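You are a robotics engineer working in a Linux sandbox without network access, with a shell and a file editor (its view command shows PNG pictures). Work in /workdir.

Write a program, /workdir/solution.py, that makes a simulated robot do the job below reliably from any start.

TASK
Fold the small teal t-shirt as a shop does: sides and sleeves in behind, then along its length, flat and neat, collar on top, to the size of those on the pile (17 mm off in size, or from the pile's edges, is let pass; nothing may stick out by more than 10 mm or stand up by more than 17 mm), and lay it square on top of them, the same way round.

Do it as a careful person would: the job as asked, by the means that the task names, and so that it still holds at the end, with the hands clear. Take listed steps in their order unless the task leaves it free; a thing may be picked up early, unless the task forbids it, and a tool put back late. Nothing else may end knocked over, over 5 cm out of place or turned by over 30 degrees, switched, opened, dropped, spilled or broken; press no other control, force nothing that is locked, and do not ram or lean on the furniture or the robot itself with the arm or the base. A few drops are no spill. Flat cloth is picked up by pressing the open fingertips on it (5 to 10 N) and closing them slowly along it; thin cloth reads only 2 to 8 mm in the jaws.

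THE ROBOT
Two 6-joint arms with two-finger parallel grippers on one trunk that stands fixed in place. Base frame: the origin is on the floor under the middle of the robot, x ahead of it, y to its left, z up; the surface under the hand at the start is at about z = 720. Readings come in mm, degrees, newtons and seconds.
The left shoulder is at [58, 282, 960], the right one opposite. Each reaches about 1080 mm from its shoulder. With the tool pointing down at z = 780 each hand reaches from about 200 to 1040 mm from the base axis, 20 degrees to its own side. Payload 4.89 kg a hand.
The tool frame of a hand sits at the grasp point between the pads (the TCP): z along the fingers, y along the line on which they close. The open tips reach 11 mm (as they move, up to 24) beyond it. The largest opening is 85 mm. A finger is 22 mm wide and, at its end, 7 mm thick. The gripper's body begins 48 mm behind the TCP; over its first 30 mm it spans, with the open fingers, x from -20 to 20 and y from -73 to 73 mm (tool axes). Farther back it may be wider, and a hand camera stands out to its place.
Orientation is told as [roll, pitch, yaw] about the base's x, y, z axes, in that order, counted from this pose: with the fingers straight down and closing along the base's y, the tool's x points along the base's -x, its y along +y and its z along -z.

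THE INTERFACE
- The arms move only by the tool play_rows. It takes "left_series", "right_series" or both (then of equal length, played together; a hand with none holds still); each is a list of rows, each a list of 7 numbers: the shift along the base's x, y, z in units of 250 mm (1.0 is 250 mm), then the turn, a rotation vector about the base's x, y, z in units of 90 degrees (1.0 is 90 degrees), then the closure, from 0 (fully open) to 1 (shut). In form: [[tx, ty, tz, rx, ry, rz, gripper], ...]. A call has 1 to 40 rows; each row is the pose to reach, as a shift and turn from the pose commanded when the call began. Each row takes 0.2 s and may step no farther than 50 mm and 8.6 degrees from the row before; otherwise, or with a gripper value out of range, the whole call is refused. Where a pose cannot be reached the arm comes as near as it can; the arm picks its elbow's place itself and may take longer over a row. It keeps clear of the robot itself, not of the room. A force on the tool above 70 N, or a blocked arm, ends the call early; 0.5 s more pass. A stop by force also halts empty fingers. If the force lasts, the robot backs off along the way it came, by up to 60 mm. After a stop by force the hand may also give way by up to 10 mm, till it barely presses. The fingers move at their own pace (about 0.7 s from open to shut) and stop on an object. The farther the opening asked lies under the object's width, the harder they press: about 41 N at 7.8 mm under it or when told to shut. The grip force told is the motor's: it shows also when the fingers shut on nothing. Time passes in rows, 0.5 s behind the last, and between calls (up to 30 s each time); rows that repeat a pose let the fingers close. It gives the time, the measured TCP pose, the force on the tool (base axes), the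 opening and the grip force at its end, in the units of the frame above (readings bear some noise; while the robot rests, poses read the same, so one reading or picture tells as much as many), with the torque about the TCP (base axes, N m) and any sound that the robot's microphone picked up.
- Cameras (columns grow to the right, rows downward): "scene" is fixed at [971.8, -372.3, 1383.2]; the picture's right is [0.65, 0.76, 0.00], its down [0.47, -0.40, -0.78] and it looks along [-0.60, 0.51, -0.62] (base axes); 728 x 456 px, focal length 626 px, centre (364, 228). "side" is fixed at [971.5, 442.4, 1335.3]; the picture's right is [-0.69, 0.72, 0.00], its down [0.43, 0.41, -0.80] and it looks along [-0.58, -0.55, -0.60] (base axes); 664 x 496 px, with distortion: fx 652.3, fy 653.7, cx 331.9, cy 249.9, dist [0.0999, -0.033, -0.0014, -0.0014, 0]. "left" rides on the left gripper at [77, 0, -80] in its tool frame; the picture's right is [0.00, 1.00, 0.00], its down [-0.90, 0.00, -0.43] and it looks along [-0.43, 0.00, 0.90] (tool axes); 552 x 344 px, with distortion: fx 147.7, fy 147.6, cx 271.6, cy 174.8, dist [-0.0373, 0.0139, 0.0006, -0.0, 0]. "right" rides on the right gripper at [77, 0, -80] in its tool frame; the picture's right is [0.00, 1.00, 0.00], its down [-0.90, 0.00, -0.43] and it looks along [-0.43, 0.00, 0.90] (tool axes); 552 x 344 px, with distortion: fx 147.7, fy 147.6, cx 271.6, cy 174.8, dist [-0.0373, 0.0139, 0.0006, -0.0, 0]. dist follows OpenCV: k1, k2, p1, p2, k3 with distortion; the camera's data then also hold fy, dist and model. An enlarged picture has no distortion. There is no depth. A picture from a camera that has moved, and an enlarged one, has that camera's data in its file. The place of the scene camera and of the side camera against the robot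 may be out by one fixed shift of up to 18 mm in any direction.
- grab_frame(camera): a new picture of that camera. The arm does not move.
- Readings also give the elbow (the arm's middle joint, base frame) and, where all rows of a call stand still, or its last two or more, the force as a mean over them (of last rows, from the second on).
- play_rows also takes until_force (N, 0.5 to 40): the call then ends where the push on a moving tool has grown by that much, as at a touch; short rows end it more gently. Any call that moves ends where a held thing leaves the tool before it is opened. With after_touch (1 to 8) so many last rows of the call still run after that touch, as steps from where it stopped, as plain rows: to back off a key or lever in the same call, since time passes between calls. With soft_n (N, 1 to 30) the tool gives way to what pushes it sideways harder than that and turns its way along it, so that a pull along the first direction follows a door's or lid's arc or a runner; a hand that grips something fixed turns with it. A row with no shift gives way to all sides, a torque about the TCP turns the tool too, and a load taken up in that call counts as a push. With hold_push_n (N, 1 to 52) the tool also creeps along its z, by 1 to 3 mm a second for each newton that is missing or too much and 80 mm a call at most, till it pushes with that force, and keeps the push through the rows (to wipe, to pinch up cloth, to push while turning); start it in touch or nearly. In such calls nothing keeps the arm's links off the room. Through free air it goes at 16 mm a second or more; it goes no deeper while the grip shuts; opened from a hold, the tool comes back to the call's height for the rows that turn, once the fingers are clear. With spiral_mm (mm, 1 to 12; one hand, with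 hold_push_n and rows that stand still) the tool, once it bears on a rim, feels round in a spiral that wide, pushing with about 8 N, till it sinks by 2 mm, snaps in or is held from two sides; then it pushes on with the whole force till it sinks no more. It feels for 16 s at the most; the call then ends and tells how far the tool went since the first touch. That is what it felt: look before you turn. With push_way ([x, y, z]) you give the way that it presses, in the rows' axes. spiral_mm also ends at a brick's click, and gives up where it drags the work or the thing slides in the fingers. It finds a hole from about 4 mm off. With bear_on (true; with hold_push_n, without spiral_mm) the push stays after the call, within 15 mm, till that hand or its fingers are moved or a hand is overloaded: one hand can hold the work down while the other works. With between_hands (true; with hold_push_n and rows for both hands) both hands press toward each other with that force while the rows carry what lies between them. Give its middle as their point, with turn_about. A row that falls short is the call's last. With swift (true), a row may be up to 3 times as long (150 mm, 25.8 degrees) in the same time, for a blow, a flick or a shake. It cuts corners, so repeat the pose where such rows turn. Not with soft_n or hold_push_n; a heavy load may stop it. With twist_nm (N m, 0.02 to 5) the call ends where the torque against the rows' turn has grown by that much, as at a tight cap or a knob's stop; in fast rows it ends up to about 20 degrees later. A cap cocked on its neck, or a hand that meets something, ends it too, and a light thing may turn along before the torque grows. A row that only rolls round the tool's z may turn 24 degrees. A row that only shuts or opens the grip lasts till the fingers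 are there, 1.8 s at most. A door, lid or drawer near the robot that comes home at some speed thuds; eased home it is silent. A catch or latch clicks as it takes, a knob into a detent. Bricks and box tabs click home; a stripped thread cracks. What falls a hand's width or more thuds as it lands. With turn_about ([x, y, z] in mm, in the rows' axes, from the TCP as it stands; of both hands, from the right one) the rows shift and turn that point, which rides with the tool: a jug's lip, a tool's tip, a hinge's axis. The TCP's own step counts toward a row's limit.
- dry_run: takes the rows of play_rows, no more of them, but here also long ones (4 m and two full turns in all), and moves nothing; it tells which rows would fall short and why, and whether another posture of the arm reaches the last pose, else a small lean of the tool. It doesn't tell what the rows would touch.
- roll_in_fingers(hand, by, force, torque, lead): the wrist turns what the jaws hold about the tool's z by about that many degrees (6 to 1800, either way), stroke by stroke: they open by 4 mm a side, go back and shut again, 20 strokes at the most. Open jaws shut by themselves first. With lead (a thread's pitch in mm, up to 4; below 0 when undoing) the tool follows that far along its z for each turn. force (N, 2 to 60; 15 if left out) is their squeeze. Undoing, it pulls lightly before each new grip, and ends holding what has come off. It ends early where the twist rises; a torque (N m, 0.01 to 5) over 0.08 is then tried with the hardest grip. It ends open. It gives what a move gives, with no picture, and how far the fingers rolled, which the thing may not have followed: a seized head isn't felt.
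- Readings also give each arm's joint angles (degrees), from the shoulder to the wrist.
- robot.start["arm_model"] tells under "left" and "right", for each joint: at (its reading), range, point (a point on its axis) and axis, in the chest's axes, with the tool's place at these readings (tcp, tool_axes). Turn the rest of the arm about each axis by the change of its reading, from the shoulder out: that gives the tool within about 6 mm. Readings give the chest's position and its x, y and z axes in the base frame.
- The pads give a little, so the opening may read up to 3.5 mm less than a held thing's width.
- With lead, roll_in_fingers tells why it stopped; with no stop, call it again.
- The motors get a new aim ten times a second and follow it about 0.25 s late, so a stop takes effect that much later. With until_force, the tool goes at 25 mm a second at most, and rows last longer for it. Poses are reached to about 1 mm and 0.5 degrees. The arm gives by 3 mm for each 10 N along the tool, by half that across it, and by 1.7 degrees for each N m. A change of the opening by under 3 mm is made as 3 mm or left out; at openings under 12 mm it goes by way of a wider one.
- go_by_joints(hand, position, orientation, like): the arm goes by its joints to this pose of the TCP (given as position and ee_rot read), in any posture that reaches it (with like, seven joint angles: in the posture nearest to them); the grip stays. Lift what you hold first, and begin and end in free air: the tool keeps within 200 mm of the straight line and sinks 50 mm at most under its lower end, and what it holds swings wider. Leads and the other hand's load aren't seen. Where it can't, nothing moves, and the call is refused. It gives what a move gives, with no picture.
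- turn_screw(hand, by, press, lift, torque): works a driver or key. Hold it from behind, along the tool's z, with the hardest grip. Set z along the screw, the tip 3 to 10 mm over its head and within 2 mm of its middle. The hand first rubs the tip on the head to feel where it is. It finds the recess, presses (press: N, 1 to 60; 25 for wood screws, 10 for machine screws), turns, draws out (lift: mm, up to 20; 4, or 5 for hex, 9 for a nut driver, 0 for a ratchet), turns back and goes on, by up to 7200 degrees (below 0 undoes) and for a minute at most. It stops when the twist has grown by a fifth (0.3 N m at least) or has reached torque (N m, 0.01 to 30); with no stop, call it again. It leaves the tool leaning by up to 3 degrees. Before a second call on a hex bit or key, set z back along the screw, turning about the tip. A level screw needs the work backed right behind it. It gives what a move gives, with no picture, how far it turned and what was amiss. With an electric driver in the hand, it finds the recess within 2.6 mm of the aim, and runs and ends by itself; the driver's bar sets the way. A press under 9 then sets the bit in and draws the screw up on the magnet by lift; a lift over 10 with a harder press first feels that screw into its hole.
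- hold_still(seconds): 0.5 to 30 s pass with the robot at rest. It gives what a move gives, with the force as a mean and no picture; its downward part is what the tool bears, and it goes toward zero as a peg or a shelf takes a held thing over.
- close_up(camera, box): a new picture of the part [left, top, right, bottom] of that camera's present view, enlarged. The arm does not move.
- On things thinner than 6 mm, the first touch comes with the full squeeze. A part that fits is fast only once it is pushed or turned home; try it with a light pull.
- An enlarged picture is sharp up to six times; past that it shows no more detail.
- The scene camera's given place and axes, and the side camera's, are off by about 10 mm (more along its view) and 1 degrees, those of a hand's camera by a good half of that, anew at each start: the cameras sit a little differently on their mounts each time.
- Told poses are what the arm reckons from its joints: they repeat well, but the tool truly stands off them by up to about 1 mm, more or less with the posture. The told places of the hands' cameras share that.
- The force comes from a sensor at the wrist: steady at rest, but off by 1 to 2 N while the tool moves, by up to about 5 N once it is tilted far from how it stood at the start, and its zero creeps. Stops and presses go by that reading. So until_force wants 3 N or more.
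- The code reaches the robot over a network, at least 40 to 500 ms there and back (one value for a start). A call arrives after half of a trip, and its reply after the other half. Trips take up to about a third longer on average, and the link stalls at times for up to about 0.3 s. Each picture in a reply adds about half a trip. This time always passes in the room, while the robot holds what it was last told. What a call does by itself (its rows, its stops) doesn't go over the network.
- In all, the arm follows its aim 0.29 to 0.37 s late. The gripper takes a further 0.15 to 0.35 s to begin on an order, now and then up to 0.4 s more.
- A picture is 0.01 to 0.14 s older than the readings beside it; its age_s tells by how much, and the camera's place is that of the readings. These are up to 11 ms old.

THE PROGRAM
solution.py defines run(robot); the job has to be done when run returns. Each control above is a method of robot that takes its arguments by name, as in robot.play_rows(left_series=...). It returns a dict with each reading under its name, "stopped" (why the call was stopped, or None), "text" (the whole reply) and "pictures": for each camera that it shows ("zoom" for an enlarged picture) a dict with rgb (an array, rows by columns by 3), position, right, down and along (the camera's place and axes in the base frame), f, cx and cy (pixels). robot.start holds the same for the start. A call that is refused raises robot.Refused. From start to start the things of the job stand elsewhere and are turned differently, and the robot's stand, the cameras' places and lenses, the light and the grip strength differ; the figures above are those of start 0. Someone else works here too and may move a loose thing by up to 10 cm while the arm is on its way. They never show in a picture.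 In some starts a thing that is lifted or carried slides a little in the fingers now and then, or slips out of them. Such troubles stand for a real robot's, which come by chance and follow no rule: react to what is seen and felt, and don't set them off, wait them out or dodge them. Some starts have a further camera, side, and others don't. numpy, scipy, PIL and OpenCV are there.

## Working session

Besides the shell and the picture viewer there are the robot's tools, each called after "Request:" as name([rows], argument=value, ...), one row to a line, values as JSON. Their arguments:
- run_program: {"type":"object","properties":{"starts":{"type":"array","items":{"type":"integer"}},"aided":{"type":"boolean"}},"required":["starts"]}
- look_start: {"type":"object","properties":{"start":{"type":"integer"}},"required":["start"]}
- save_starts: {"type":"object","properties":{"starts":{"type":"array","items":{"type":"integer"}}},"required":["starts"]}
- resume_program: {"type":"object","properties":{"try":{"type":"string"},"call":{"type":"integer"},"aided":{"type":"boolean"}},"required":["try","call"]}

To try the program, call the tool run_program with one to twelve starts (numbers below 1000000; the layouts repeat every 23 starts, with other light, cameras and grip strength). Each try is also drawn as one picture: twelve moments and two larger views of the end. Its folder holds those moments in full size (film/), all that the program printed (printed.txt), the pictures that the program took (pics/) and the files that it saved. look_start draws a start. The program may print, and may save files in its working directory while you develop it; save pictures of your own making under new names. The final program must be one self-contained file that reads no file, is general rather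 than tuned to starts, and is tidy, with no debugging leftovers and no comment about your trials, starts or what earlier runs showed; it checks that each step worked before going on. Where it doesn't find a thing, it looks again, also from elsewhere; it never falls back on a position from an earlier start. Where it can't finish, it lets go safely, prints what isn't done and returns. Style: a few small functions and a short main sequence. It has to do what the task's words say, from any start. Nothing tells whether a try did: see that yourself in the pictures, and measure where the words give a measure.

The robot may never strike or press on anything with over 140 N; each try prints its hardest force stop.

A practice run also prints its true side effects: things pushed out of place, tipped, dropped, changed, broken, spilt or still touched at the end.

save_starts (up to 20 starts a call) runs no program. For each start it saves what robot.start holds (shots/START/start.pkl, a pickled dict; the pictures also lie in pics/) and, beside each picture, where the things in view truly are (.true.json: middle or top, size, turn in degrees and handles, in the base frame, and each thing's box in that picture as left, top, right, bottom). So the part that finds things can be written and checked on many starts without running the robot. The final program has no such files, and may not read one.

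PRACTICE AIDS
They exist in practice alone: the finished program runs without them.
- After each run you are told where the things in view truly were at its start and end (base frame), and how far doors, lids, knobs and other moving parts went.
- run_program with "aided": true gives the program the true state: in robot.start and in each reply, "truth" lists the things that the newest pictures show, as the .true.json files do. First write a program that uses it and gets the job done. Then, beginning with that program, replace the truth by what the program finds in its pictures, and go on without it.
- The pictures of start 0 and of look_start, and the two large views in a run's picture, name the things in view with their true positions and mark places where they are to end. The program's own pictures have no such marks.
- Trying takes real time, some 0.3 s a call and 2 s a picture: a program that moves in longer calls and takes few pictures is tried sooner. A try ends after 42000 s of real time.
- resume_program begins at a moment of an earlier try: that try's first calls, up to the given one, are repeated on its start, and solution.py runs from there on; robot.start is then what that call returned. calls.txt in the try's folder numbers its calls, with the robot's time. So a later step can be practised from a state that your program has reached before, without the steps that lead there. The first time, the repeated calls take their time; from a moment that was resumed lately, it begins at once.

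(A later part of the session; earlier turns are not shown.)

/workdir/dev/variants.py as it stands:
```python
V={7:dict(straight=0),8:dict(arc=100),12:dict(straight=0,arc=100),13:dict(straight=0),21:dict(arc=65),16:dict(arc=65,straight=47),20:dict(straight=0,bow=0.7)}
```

View /workdir/dev/v.png

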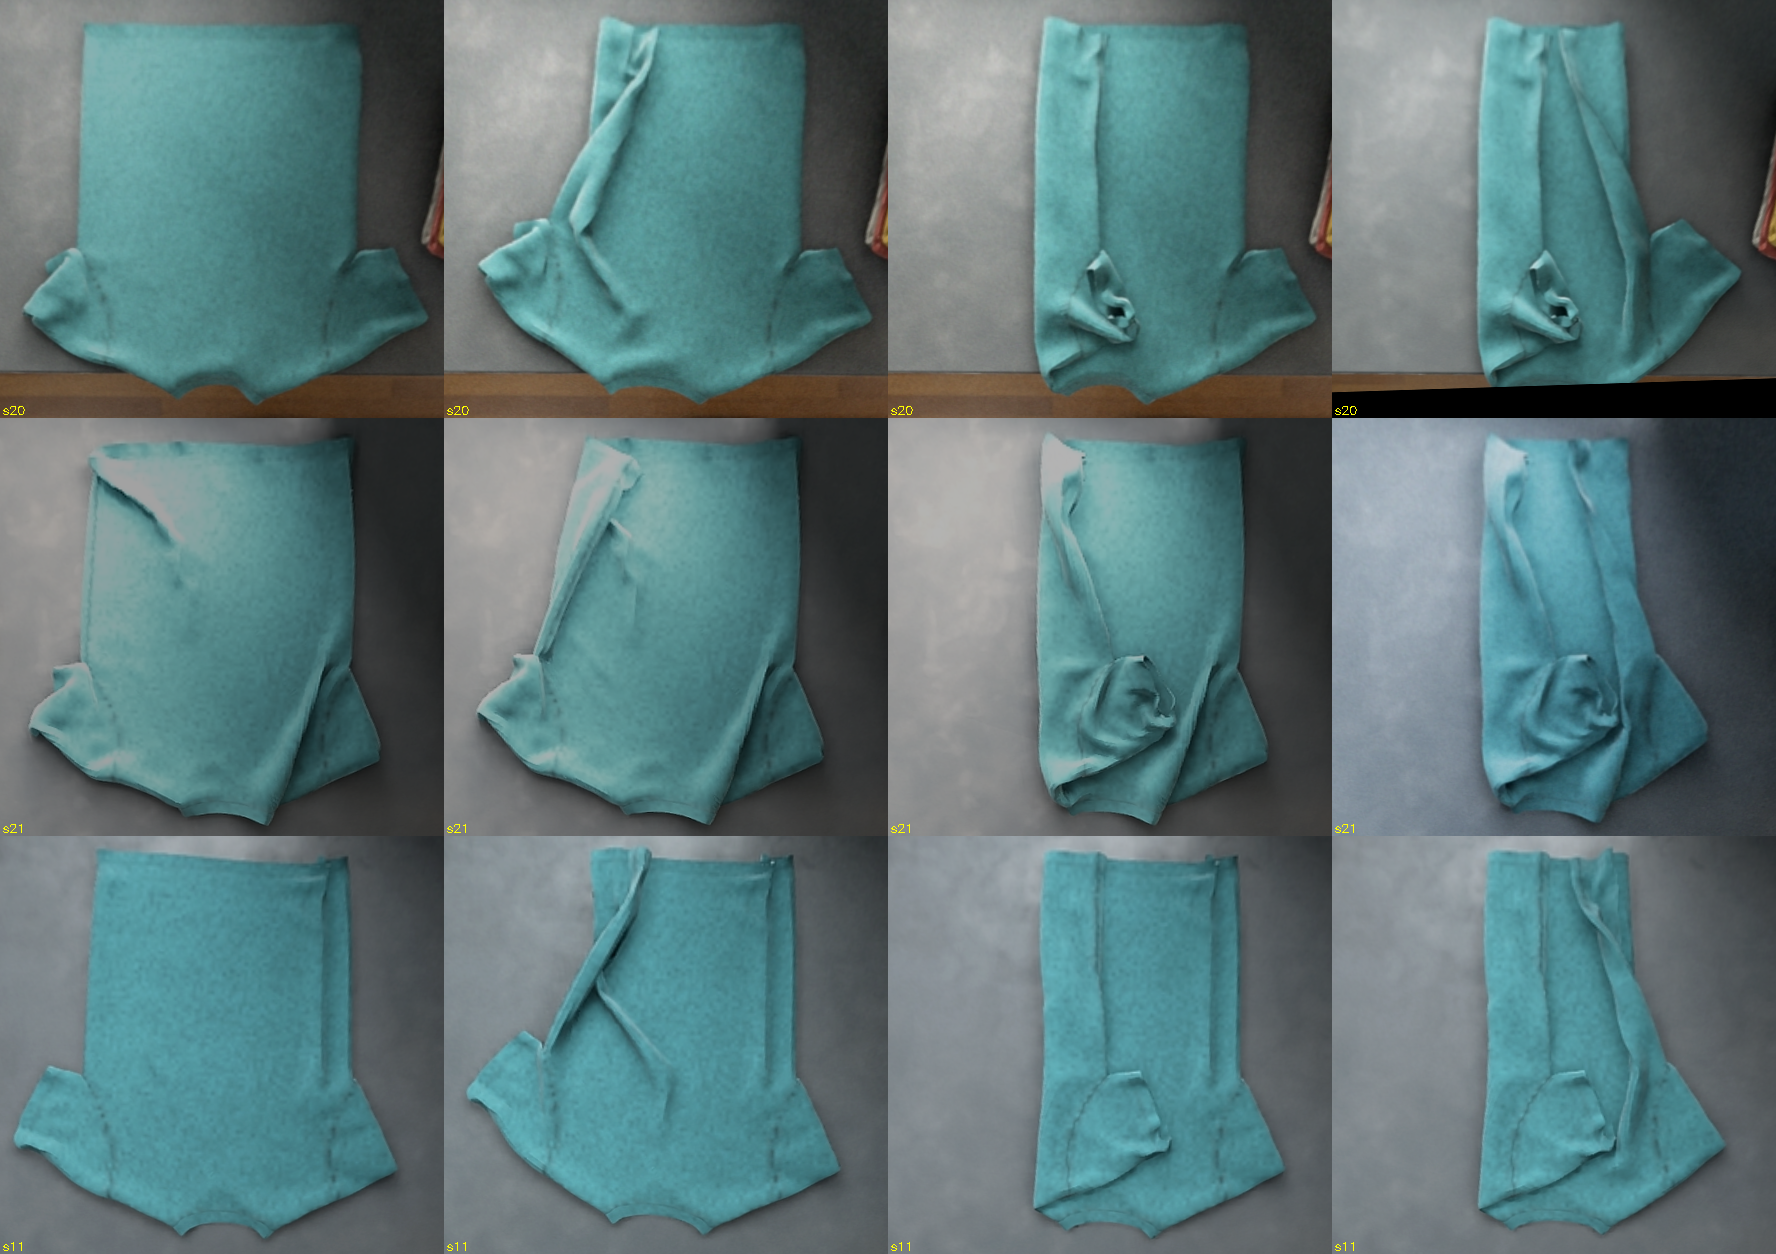

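```bash
cd /workdir/dev; cat hm.py; python3 hm.py 019 7 8 9 12 13 14 15 16 20 21
```

```text
import sys
from fin import *
def heightmap(b,ps,h,half=(140,125),res=1.0):
    zs=np.arange(-30,52,1.5); C=[]
    for z in zs:
        V=[]
        for p in ps:
            rgb,_=top_view(b,p,h+z,(0,0),half,res); g=np.log(rgb.sum(2)+20); g=cv2.GaussianBlur(g,(0,0),.9)-cv2.GaussianBlur(g,(0,0),5); V.append(g/np.sqrt(cv2.GaussianBlur(g*g,(0,0),5)+1e-5))
        C.append(cv2.GaussianBlur(sum(V[i]*V[j] for i,j in combinations(range(len(V)),2)),(0,0),5))
    C=np.array(C); H=zs[C.argmax(0)].astype(np.float32); return cv2.medianBlur(H,5),C.max(0)/3
if __name__=='__main__':
    run=sys.argv[1]; ims=[]
    for s in sys.argv[2:]:
        d=f'../runs/{run}_start{s}'; a,P=pics(d,'_stereo'); L=open(d+'/log.txt').read(); c,ax,ln,w,pc,pax,pl,pw,h=packet_of(L); b=framed(a,pc,pax)
        for k in range(0,len(P),3):
            ps=[dict(load(p[2]),hand=p[3]) for p in P[k:k+3]]; H,Q=heightmap(b,ps,h)
            rgb,_=top_view(b,ps[1],h+20,(0,0),(140,125),1.0); m=blobs(is_teal(rgb)|((rgb[...,0]>1.4*rgb[...,2])&(cv2.erode(cv2.morphologyEx(is_teal(rgb).astype(np.uint8),cv2.MORPH_CLOSE,np.ones((81,81))),np.ones((9,9)))>0)))[0]
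            im=cv2.applyColorMap(np.clip(H*255/42,0,255).astype(np.uint8),cv2.COLORMAP_TURBO); im[~m]=0; im[Q<.15]//=3
            v=H[(cv2.erode(m.astype(np.uint8),np.ones((13,13)))>0)&(Q>.15)]; print(s,k,'pct 10 50 90 99',np.percentile(v,(10,50,90,99)).round(),'q',np.median(Q[m]).round(2))
            ims.append(im[::-1,::-1].copy())
        im=tile(b,P[-2][2],P[-2][3],(0,0),(140,125),1.0,h+20,f's{s}',0); cv2.rectangle(im,(125-94,140-114),(125+94,140+114),(255,255,255),1); ims.append(im)
    mont(ims,6,'v.png',(250,280))
7 0 pct 10 50 90 99 [16. 22. 30. 33.] q 0.68
8 0 pct 10 50 90 99 [ 9. 24. 32. 39.] q 0.66
9 0 pct 10 50 90 99 [16. 30. 42. 48.] q 0.68
12 0 pct 10 50 90 99 [15. 26. 33. 45.] q 0.7
13 0 pct 10 50 90 99 [15. 26. 32. 46.] q 0.72
14 0 pct 10 50 90 99 [18. 24. 32. 39.] q 0.7
15 0 pct 10 50 90 99 [ 9. 21. 30. 36.] q 0.68
16 0 pct 10 50 90 99 [15. 22. 28. 34.] q 0.69
20 0 pct 10 50 90 99 [ 8. 20. 32. 36.] q 0.65
21 0 pct 10 50 90 99 [20. 27. 34. 44.] q 0.6
```

View /workdir/dev/v.png

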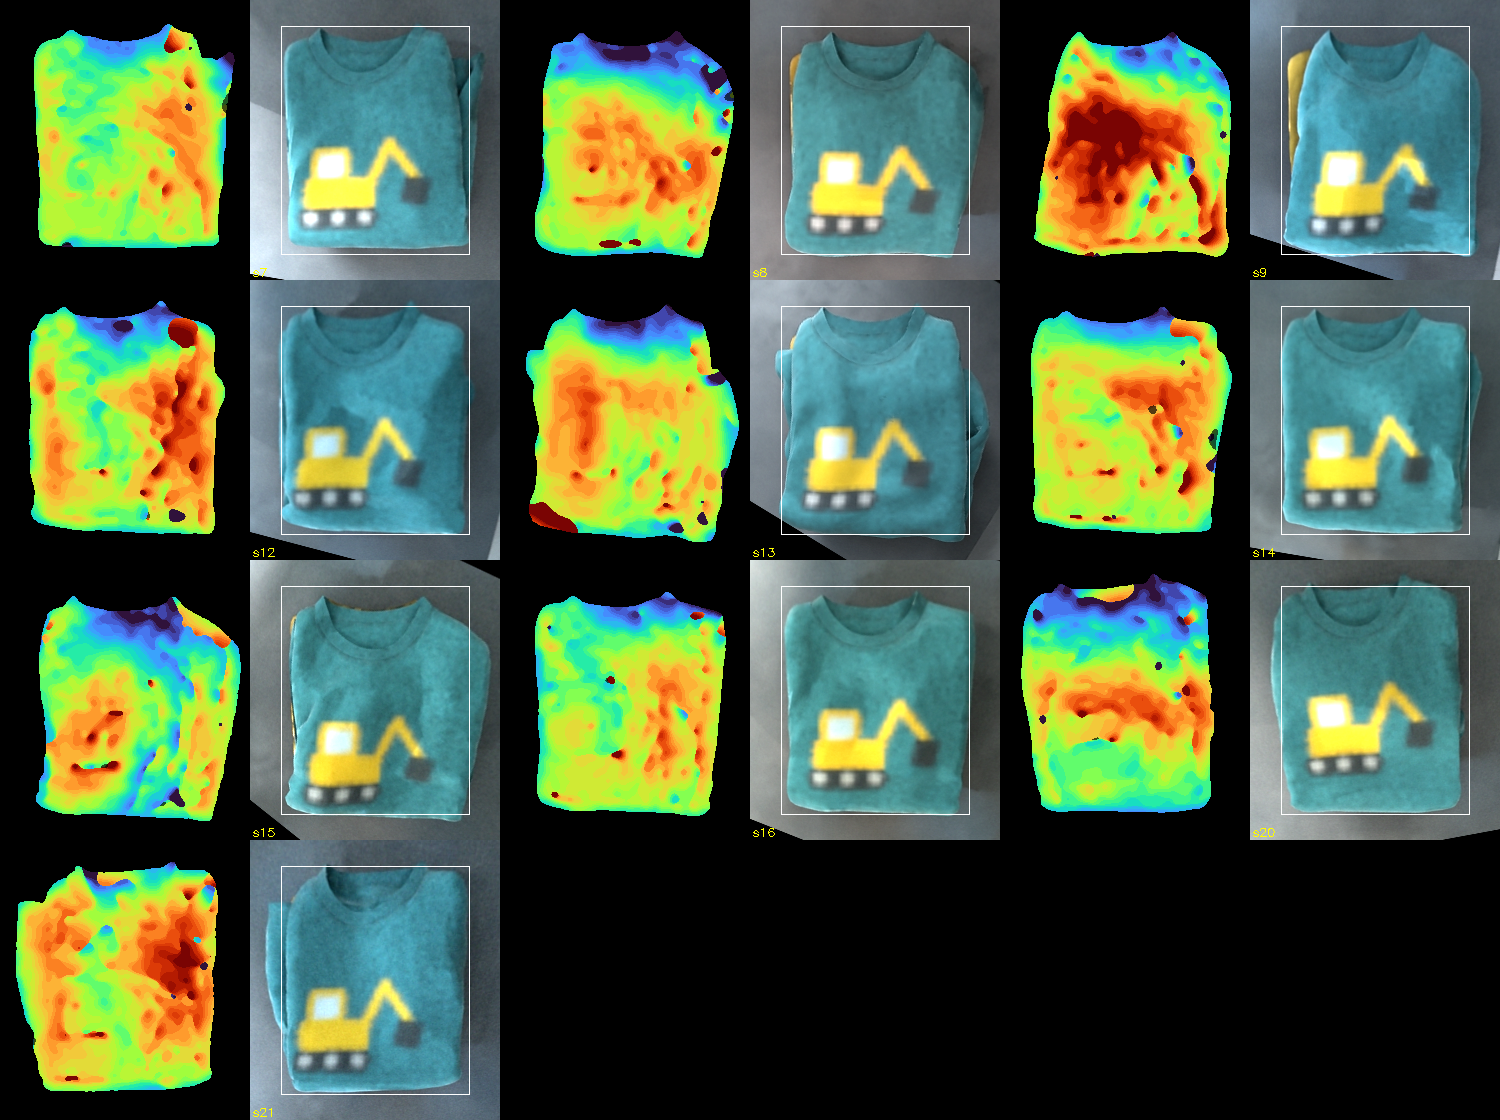

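```bash
cd /workdir/dev; wc -l p_base.py p_act.py tail.py variants.py; cat p_base.py
```

```text
  454 p_base.py
  500 p_act.py
  183 tail.py
    1 variants.py
 1138 total
"""Folds the teal t-shirt as a shop does and lays it on the pile.

All places are in a table frame: x runs from the table's front edge inward, y to the left
along that edge from the middle of the free lane, z up from the table top (mm, degrees).
A hand pose is [x, y, z of the shut fingertips, yaw, lean toward x, lean toward y, jaw gap].
"""
from collections import namedtuple
from itertools import combinations, product

import cv2
import numpy as np
from scipy.interpolate import interp1d
from scipy.optimize import least_squares
from scipy.spatial.transform import Rotation

HANDS = ('left', 'right')
SIDE = {'left': 1, 'right': -1}
OTHER = {'left': 'right', 'right': 'left'}
TABLE_Z = 720.0
FINGER = 24.0                       # shut fingertips beyond the TCP
OPEN = 85.0
SPAN = 490.0                        # the shirt from sleeve to sleeve
WALL_GAP = 75.0                     # between the table's right end and the wall
RIM = 13.0                          # a folded shirt's outline lies so far under its top
TOLERANCE = 17.0
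AHEAD, LEFT = np.array([1.0, 0.0]), np.array([0.0, 1.0])

Box = namedtuple('Box', 'centre axis length width')
# A point of the cloth's edge, the way out of the cloth there, a yaw to stay near, the fingers' lean,
# and the height of what the cloth lies on.
Grip = namedtuple('Grip', 'edge outward yaw lean level', defaults=[np.zeros(2), 0])
# How far inside the edge the inner finger lands, the jaw gap, the tilt that lowers the outer finger, the push,
# and the shove inward that makes up for the way the closing finger drags the cloth.
Bite = namedtuple('Bite', 'depth gap tilt force shove', defaults=[0])
HEAP = Bite(22.5, 45, 0, 7)
LOOSE_SLEEVE = Bite(28, 40, 0, 7)
HEM = Bite(20, 32, 5, 7)
SIDE_EDGE = Bite(19, 32, 2, 7, 14)
SLEEVE = Bite(21, 32, 3, 7, 10)
CORNER = Bite(26, 38, 7, 9, 16)
STRIP = Bite(28, 40, 7, 9, 16)
NECK = Bite(28, 40, 7, 9, 12)
CREASE = Bite(28, 40, 9, 10)


class Failed(Exception):
    """A step did not work and cannot be made good."""


# ---------------------------------------------------------------- geometry

def unit(v):
    return np.asarray(v, float) / max(np.linalg.norm(v), 1e-9)


def perp(v):
    return np.array([-v[1], v[0]])


def heading(v):
    return np.degrees(np.arctan2(v[1], v[0]))


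def toward(angle):
    return np.array([np.cos(np.radians(angle)), np.sin(np.radians(angle))])


def clearance(box, point):
    offset = point - box.centre
    return np.hypot(max(0, abs(offset @ box.axis) - box.length / 2), max(0, abs(offset @ perp(box.axis)) - box.width / 2))


def extreme(points, way):
    return points[np.argmax(points @ way)]


def pose(xy, z, yaw=0.0, lean=(0, 0), gap=0.0):
    return np.array([xy[0], xy[1], z, yaw, lean[0], lean[1], gap], float)


def jaw_yaw(axis, near):
    """The yaw nearest to `near` at which the jaws close along `axis`."""
    return (heading(axis) - near) % 180 - 90 + near


def tool_pose(poses):
    """TCP positions and turns of hand poses."""
    turn = (Rotation.from_rotvec(poses[:, [5, 4, 4]] * [1, -1, 0], degrees=True)
            * Rotation.from_rotvec(poses[:, [3, 3, 3]] * [0, 0, 1], degrees=True))
    axes = turn.as_matrix()
    tcp = poses[:, :3] + FINGER * axes[:, :, 2]
    tcp[:, 2] += 9 * np.abs(axes[:, 2, 0])
    return tcp, turn


# ---------------------------------------------------------------- arms

class Arms:
    """Moves both hands and takes their pictures, in the table frame."""

    def __init__(self, robot):
        self.robot, self.reading = robot, robot.start
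        self.mount = {hand: np.zeros(6) for hand in HANDS}
        self.at = {hand: pose((0, 0), 0, gap=OPEN) for hand in HANDS}
        self.origin, self.turn = np.array([0, 0, TABLE_Z]), Rotation.identity()
        self.wall = np.array([-50, -2000])      # the corner at which the wall on the right begins
        self.last_view = None
        self.shift_frame((0, 0), 0)

    def shift_frame(self, origin, angle):
        self.origin = self.origin + self.turn.apply([*origin, 0])
        self.turn = self.turn * Rotation.from_euler('z', angle, degrees=True)
        self.base = {hand: self.local([60, 420 * SIDE[hand], 960]) for hand in HANDS}
        for hand in HANDS:
            self.resync(hand)

    def local(self, point):
        return self.turn.inv().apply(np.asarray(point) - self.origin)

    def resync(self, hand):
        """Takes the hand's pose from the last reading."""
        turn = self.turn.inv() * Rotation.from_euler('xyz', self.reading[hand + '_ee_rot'], degrees=True)
        axes = turn.as_matrix()
        lean = -unit(axes[:2, 2]) * np.degrees(np.arccos(min(1, axes[2, 2])))
        yaw = (Rotation.from_rotvec([-lean[1], lean[0], 0], degrees=True) * turn).as_rotvec(degrees=True)[2]
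        tip = self.local(self.reading[hand + '_position']) - FINGER * axes[:, 2]
        self.at[hand] = pose(tip, tip[2] - 9 * abs(axes[2, 0]), yaw, lean, self.at[hand][6])

    def joints(self, hand, poses):
        """The places of the elbow and the three wrist joints at these poses, and the arm's stretch."""
        tcp, turn = tool_pose(np.atleast_2d(poses))
        back = turn.as_matrix()[:, :, 2]
        third = tcp + 242 * back - self.base[hand]
        plane = (np.arctan2(third[:, 1], third[:, 0])
                 + SIDE[hand] * np.arcsin(np.minimum(1, 134 / np.hypot(third[:, 0], third[:, 1]))))
        ahead, across = np.c_[np.cos(plane), np.sin(plane), 0 * plane], np.c_[-np.sin(plane), np.cos(plane), 0 * plane]
        link = np.cross(across, back)
        second = third - 100 * link / np.linalg.norm(link, axis=1, keepdims=True)
        first = second + 134 * SIDE[hand] * across
        stretch = np.linalg.norm(first, axis=1)
        rise = (np.arctan2(first[:, 2], (first * ahead).sum(1))
                + np.arccos(np.clip((stretch ** 2 + 425 ** 2 - 392 ** 2) / (850 * stretch), -1, 1)))
        elbow = 425 * (np.cos(rise)[:, None] * ahead + np.outer(np.sin(rise), [0, 0, 1]))
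        return np.array([elbow, first, second, third]) + self.base[hand], stretch

    def spare_reach(self, hand, poses):
        return 817 - self.joints(hand, poses)[1]

    def room(self, hand, poses):
        """How far the arm is from the shoulders, the chest and the wall."""
        joints, stretch = self.joints(hand, poses)
        wrist = (joints[1:] - self.local([0, 0, 0])) @ self.turn.as_matrix().T
        arm = np.vstack([np.linspace(joints[0], joints[1], 9), joints[2:]])
        return np.min([stretch - 170, np.linalg.norm((joints[3] - self.base[hand])[:, :2], axis=1) - 170,
                       np.linalg.norm((joints[1:] - self.base[OTHER[hand]])[..., :2], axis=2).min(0) - 275,
                       np.maximum(wrist[..., 0] - 210, np.abs(wrist[..., 1]) - 360).min(0),
                       np.maximum(arm[..., 1] - self.wall[1], self.wall[0] - arm[..., 0]).min(0) - 82], 0)

    def roomy(self, paths):
        """The paths, with the tools' lean changed, for all alike, as little as gives the arms room."""
        changes = np.zeros((33 * 33, 7))
        changes[:, 4:6] = np.mgrid[-48:49:3, -48:49:3].reshape(2, -1).T
        best = [changes[0] * 0]
        for index in range(40, 201, 40):
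            if all(self.room(hand, path[index])[0] > 0 for hand, path in paths.items()):
                best.append(best[0])
                continue
            cost = (changes ** 2 + (changes - best[-1]) ** 2 / 2).sum(1)
            for hand, path in paths.items():
                options = path[index] + changes
                cost += 20 * np.minimum(0, self.room(hand, options)) ** 2 + 1e4 * (np.linalg.norm(options[:, 4:6], axis=1) > 46)
            best.append(changes[np.argmin(cost)])
        change = interp1d(range(0, 201, 40), best, axis=0)(range(201))
        return {hand: self.leaned(hand, path + change) for hand, path in paths.items()}

    def leaned(self, hand, poses, along=None, margin=10):
        """The poses, leaning away from the arm (only along `along`, if given) as far as reach demands."""
        poses = np.array(poses, float, ndmin=2)
        out = poses[:, :2] - self.base[hand][:2]
        if along is not None:
            out = np.outer(out @ along, along)
        out /= np.linalg.norm(out, axis=1, keepdims=True) + 1e-9
        steepest = np.interp(poses[:, 2], [0, 220], [45, 72])
        for _ in range(180):
            short = (self.spare_reach(hand, poses) < margin) & ((poses[:, 4:6] * out).sum(1) < steepest)
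            if not short.any():
                break
            poses[short, 4:6] += 0.5 * out[short]
        return poses

    def reaches(self, hand, target, lean=35):
        target = self.leaned(hand, target)
        return np.linalg.norm(target[0, 4:6]) <= lean and self.spare_reach(hand, target)[0] > 5

    def plan(self, ways, step):
        """Rows through each hand's waypoints, within the limits of a step."""
        rows = {hand: [self.at[hand]] for hand in ways}
        for leg, limit in enumerate(np.broadcast_to(step, len(next(iter(ways.values()))))):
            fine = self.roomy({hand: np.linspace(rows[hand][-1], way[leg], 201) for hand, way in ways.items()})
            cost = np.full(200, 1e-9)
            for poses in fine.values():
                tcp, turn = tool_pose(poses)
                cost = np.max([cost, np.linalg.norm(np.diff(tcp, axis=0), axis=1) / limit,
                               np.degrees((turn[1:] * turn[:-1].inv()).magnitude()) / 7.6], axis=0)
            total = np.r_[0, np.cumsum(cost)]
            marks = np.linspace(0, total[-1], int(np.ceil(total[-1])) + 1)[1:]
            for hand, poses in fine.items():
                rows[hand] += list(np.stack([np.interp(marks, total, column) for column in poses.T], 1))
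        return {hand: np.array(poses[1:]) for hand, poses in rows.items()}

    def series(self, rows):
        arguments = {}
        for hand, poses in rows.items():
            tcp, turn = tool_pose(np.vstack([self.at[hand], poses]))
            arguments[hand + '_series'] = np.c_[self.turn.apply(tcp[1:] - tcp[0]) / 250,
                                                self.turn.apply((turn[1:] * turn[0].inv()).as_rotvec(degrees=True)) / 90,
                                                np.clip(1 - poses[:, 6] / OPEN, 0, 1)].tolist()
        return arguments

    def can_move(self, ways):
        rows = {hand: poses[:40] for hand, poses in self.plan(ways, 48).items()}
        return 'short' not in self.robot.dry_run(**self.series(rows))['text']

    def move(self, ways, step=48, **options):
        """Moves through the waypoints; False where the move was stopped or fell short."""
        rows = self.plan(ways, step)
        for first in range(0, len(next(iter(rows.values()))), 40):
            part = {hand: poses[first:first + 40] for hand, poses in rows.items()}
            self.reading = self.robot.play_rows(**self.series(part), **options)
            self.at.update({hand: poses[-1] for hand, poses in part.items()})
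            if self.reading['stopped'] or 'short' in self.reading['text']:
                for hand in part:
                    self.resync(hand)
                return False
        return True

    def shifted(self, hand, xy=(0, 0), up=0, gap=None):
        target = self.at[hand] + pose(xy, up)
        target[6] = target[6] if gap is None else gap
        return target

    def raised(self, hand, z):
        return self.shifted(hand, up=max(0, z - self.at[hand][2]))

    def holds(self, hand):
        return 0.4 < self.reading[hand + '_grip_width'] < 20

    def push(self, hand):
        return self.reading[hand + '_force'][2]

    def picture(self, hand):
        """An enlarged picture of the part of a hand camera's view that the fingers leave free."""
        lens = self.robot.start['pictures'][hand]
        box = np.array([-1.03, -1.1, 1.03, 0.19]) * lens['f'] + [lens['cx'], lens['cy']] * 2
        reply = self.robot.close_up(camera=hand, box=[int(max(0, side)) for side in box])
        return dict(reply['pictures']['zoom'], hand=hand)

    def wide_picture(self, hand):
        return dict(self.robot.grab_frame(camera=hand)['pictures'][hand], hand=hand)

    def camera(self, picture, mount=None):
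        """Place and axes (as columns) of a picture's camera, corrected for how it sits on its mount."""
        mount = self.mount[picture['hand']] if mount is None else mount
        axes = self.turn.inv().as_matrix() @ np.c_[picture['right'], picture['down'], picture['along']]
        return (self.local(picture['position']) + axes @ mount[:3],
                axes @ Rotation.from_rotvec(mount[3:], degrees=True).as_matrix())


# ---------------------------------------------------------------- seeing

def top_view(arms, picture, z, centre=(250, 0), half=(480, 640), res=2.0):
    """The picture laid onto the plane at height z: colours (black where unseen) and each pixel's place."""
    grid = np.dstack(np.meshgrid(*[np.arange(c - h, c + h, res) for c, h in zip(centre, half)], indexing='ij'))
    place, axes = arms.camera(picture)
    ray = (np.dstack([grid, np.full(grid.shape[:2], z)]) - place) @ axes
    flat = np.clip(ray[..., :2] / np.maximum(ray[..., 2:], 1), -2.3, 2.3)
    k1, k2 = picture.get('dist', (0, 0))[:2]
    r2 = (flat ** 2).sum(2, keepdims=True)
    pixel = flat * (1 + k1 * r2 + k2 * r2 ** 2) * picture['f'] + [picture['cx'] - 0.5, picture['cy'] - 0.5]
    rgb = cv2.remap(np.maximum(picture['rgb'], 1), pixel.astype(np.float32), None, cv2.INTER_LINEAR)
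    return rgb.astype(np.float32), grid


def seen(rgb, margin=3):
    return cv2.erode((rgb.min(2) >= 1).astype(np.uint8), np.ones((2 * margin + 1,) * 2)) > 0


def channels(rgb):
    return cv2.GaussianBlur(rgb, (0, 0), 0.8).transpose(2, 0, 1)


def is_teal(rgb):
    """Where the picture is teal, allowing for its colour cast and its compressed highlights."""
    red, green, blue = channels(rgb)
    grey = (red > 0.8 * green) & (red < 1.12 * green) & (green > 60) & (green < 210)
    cast = np.median(red[grey] / green[grey]) if grey.sum() > 200 else 0.95
    true_red, true_green = (np.minimum(light, 200) - 55 * np.log(1 - np.clip(light - 200, 0, 53) / 56) for light in (red, green))
    return (true_red < 0.81 * cast * true_green - 2) & (red < 0.93 * cast * green) & (blue > 0.75 * green) & (blue < 1.38 * green)


def blobs(mask):
    """The filled patches of a mask, largest first."""
    mask = cv2.morphologyEx(mask.astype(np.uint8), cv2.MORPH_OPEN, np.ones((3, 3)))
    contours = cv2.findContours(mask, cv2.RETR_EXTERNAL, cv2.CHAIN_APPROX_SIMPLE)[0]
    return [cv2.drawContours(np.zeros_like(mask), [contour], 0, 1, -1) > 0
            for contour in sorted(contours, key=cv2.contourArea, reverse=True)[:6]]


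def shirt_points(arms, picture, z=6, **window):
    """The places, 2 mm apart, that the shirt covers; None where it is not in view."""
    rgb, grid = top_view(arms, picture, z, **window)
    patches = blobs(is_teal(rgb))
    return grid[patches[0]] if patches and patches[0].sum() > 400 else None


def shows_print(arms, picture):
    """Whether the shirt's yellow print faces up."""
    rgb, grid = top_view(arms, picture, 6)
    red, green, blue = channels(rgb)
    shirt = cv2.morphologyEx(blobs(is_teal(rgb))[0].astype(np.uint8), cv2.MORPH_CLOSE, np.ones((41, 41))) > 0
    return ((red > 1.4 * blue) & (green > 1.3 * blue) & shirt & (grid[..., 0] > 10)).sum() > 300


def profile(points, centre, axis, stations):
    """The right and left bound of the points at these stations along an axis."""
    along, across = (points - centre) @ axis, (points - centre) @ perp(axis)
    slices = [across[np.abs(along - station) <= max(3, np.abs(along - station).min())] for station in stations]
    return np.array([(part.min() - 1, part.max() + 1) for part in slices])


def fit_box(points, axis, band=(0.15, 0.75)):
    """The box whose sides follow those of the points within a band of their length."""
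    centre = points.mean(0)
    for _ in range(3):
        along = (points - centre) @ axis
        ends = np.partition(along, (6, -7))[[6, -7]]
        stations = ends[0] + np.linspace(*band, 21) * (ends[1] - ends[0])
        bounds = profile(points, centre, axis, stations)
        middle = bounds.mean(1)
        slope = np.median([(middle[j] - middle[i]) / (stations[j] - stations[i])
                           for i, j in combinations(range(21), 2)])
        offset = np.median(middle - slope * (stations - ends.mean()))
        centre, axis = centre + axis * ends.mean() + perp(axis) * offset, unit(axis + slope * perp(axis))
    return Box(centre, axis, ends[1] - ends[0] + 3, np.median(np.diff(bounds)))


def features(arms, picture):
    """Rays (in the camera's axes), descriptors and directions of a picture's distinct spots."""
    rgb, grid = top_view(arms, picture, 15, (130, 0), (520, 640), 1.6)
    grey = np.clip(np.log(rgb.mean(2) + 12) * 90 - 240, 0, 255).astype(np.uint8)
    spots, descriptors = cv2.SIFT_create(1000, contrastThreshold=0.01).detectAndCompute(grey, seen(rgb, 7).astype(np.uint8))
    places = grid[0, 0] + (np.array([spot.pt[::-1] for spot in spots]).reshape(-1, 2) - 0.25) * 1.6
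    place, axes = arms.camera(picture)
    rays = (np.c_[places, np.full(len(places), 15)] - place) @ axes
    return rays / np.linalg.norm(rays, axis=1, keepdims=True), descriptors, np.radians([spot.angle for spot in spots])


def ray_misses(camera_a, camera_b, rays_a, rays_b):
    """By how many pixels pairs of rays fail to meet."""
    a, b, baseline = rays_a @ camera_a[1].T, rays_b @ camera_b[1].T, camera_b[0] - camera_a[0]
    return 250 * np.cross(a, b) @ baseline / np.sqrt((np.cross(baseline, a) ** 2 + np.cross(baseline, b) ** 2).sum(1))


def calibrate(arms, pictures):
    """Finds how the hand cameras sit on their mounts, so that rays to the same spot meet."""
    found = [(index, features(arms, picture)) for index, picture in enumerate(pictures)]
    pairs = []
    for (i, a), (j, b) in combinations([entry for entry in found if len(entry[1][0]) > 10], 2):
        match = np.array([(best.queryIdx, best.trainIdx) for best, second in cv2.BFMatcher().knnMatch(a[1], b[1], k=2)
                          if best.distance < 0.8 * second.distance], int).reshape(-1, 2).T
        rays = a[0][match[0]], b[0][match[1]]
        good = ((np.abs(ray_misses(arms.camera(pictures[i]), arms.camera(pictures[j]), *rays)) < 9)
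                & (np.cos(a[2][match[0]] - b[2][match[1]]) > 0.95))
        pairs.append((i, j, rays[0][good], rays[1][good]))

    def residuals(mounts, scale):
        cameras = [arms.camera(p, mounts.reshape(2, 6)[HANDS.index(p['hand'])]) for p in pictures]
        miss = np.concatenate([[]] + [ray_misses(cameras[i], cameras[j], a, b) for i, j, a, b in pairs])
        return np.r_[scale * np.sign(miss) * np.sqrt(np.log1p((miss / scale) ** 2)),
                     mounts / np.tile([13, 13, 25, 1.3, 1.3, 1.3], 2)]

    mounts = np.zeros(12)
    for scale in (2, 0.4):
        mounts = least_squares(residuals, mounts, args=(scale,)).x
    arms.mount = dict(zip(HANDS, mounts.reshape(2, 6)))


def find_edge(arms, pictures, heap):
    """The table's front edge, as the straight border of the floor: its point before the heap and its normal's angle."""
    border = []
    for picture in pictures:
        rgb, grid = top_view(arms, picture, 0, heap, (600, 600), 3)
        red, green, blue = channels(rgb)
        floor = ((red > 1.15 * green) & (red > 1.45 * blue)).astype(np.uint8)
        floor = cv2.morphologyEx(floor, cv2.MORPH_OPEN, np.ones((3, 3))) > 0
        border.append(grid[floor & ~np.roll(floor, -1, 0) & seen(rgb)] + [1.5, 0] - heap)
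    border = np.vstack(border)
    votes = {angle: np.convolve(np.histogram(border @ toward(angle), np.arange(-500, -100, 2))[0], [1, 2, 2, 2, 1], 'same')
             for angle in np.arange(-70, 70, 0.5)}
    angle = max(votes, key=lambda key: votes[key].max())
    if votes[angle].max() < 120:
        return None
    return heap + toward(angle) * (2 * votes[angle].argmax() - 499), angle


def pile_points(arms, picture, z):
    """The places and colours of the pile's top shirt: the nearest coloured patch of a shirt's size."""
    rgb, grid = top_view(arms, picture, z)
    colour = cv2.GaussianBlur(rgb, (0, 0), 0.8)
    tint = colour / (colour.sum(2, keepdims=True) + 3)
    vivid = (np.ptp(colour, axis=2) > 0.45 * colour.max(2) + 3) & ~is_teal(rgb) & (grid[..., 0] > 15)
    patches = [patch for patch in blobs(vivid) if 6000 < patch.sum() < 22000]
    if not patches:
        return None
    patch = min(patches, key=lambda patch: abs(grid[patch][:, 1].mean()))
    top = blobs(patch & (np.linalg.norm(tint - np.median(tint[patch], 0), axis=2) < 0.085))[0]
    if not seen(rgb)[top].all():
        return None
    return grid[top], top, rgb


def pile_box(points, top, rgb):
    """The pile's box, its axis toward the end that shows the collar's seams."""
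    corners = cv2.boxPoints(cv2.minAreaRect(points.astype(np.float32)))
    axis = unit(max(corners[1] - corners[0], corners[2] - corners[1], key=np.linalg.norm))
    shade = np.log(cv2.GaussianBlur(rgb.sum(2), (0, 0), 1) + 9)
    seams = np.abs(shade - cv2.GaussianBlur(shade, (0, 0), 3))[top]
    inner = (cv2.erode(top.astype(np.uint8), np.ones((13, 13))) > 0)[top]
    along, across = (points - points.mean(0)) @ axis, (points - points.mean(0)) @ perp(axis)
    score = [seams[inner & (way * along > 30) & (np.abs(across) < 55)].mean() for way in (1, -1)]
    box = fit_box(points, axis if score[0] > score[1] else -axis)
    return box._replace(length=box.length + 5, width=box.width + 8)     # the rounded rim lies in shade


def left_bound(arms, pictures, beyond):
    """Where, left of `beyond`, other things begin on the table; they show as sharp edges in several pictures."""
    cluttered = 0
    for picture in pictures:
        rgb, grid = top_view(arms, picture, 10, (250, 0), (225, 600))
        shade = np.log(cv2.GaussianBlur(rgb.sum(2), (0, 0), 1) + 30)
        sharp = (np.hypot(*np.gradient(shade)) > 0.09) & seen(rgb, 5)
        cluttered = cluttered + cv2.dilate(sharp.astype(np.uint8), np.ones((5, 5)))
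    taken = grid[0, :, 1][(cluttered >= 2).sum(0) > 20]
    return taken[taken > beyond].min(initial=600) + 6


def table_end(arms, pictures, beyond):
    """Where, right of `beyond`, the table ends: the strongest straight step in shade that the pictures share."""
    steps = 0
    for picture in pictures:
        rgb, grid = top_view(arms, picture, 0, (250, beyond - 200), (230, 200))
        step = np.diff(np.log(cv2.GaussianBlur(rgb, (0, 0), 1.5) + 20), axis=1) * seen(rgb, 7)[:, 1:, None]
        steps = steps + np.abs(np.clip(step, -0.03, 0.03).mean(0)).sum(1)
    return grid[0, np.argmax(steps), 1]
```

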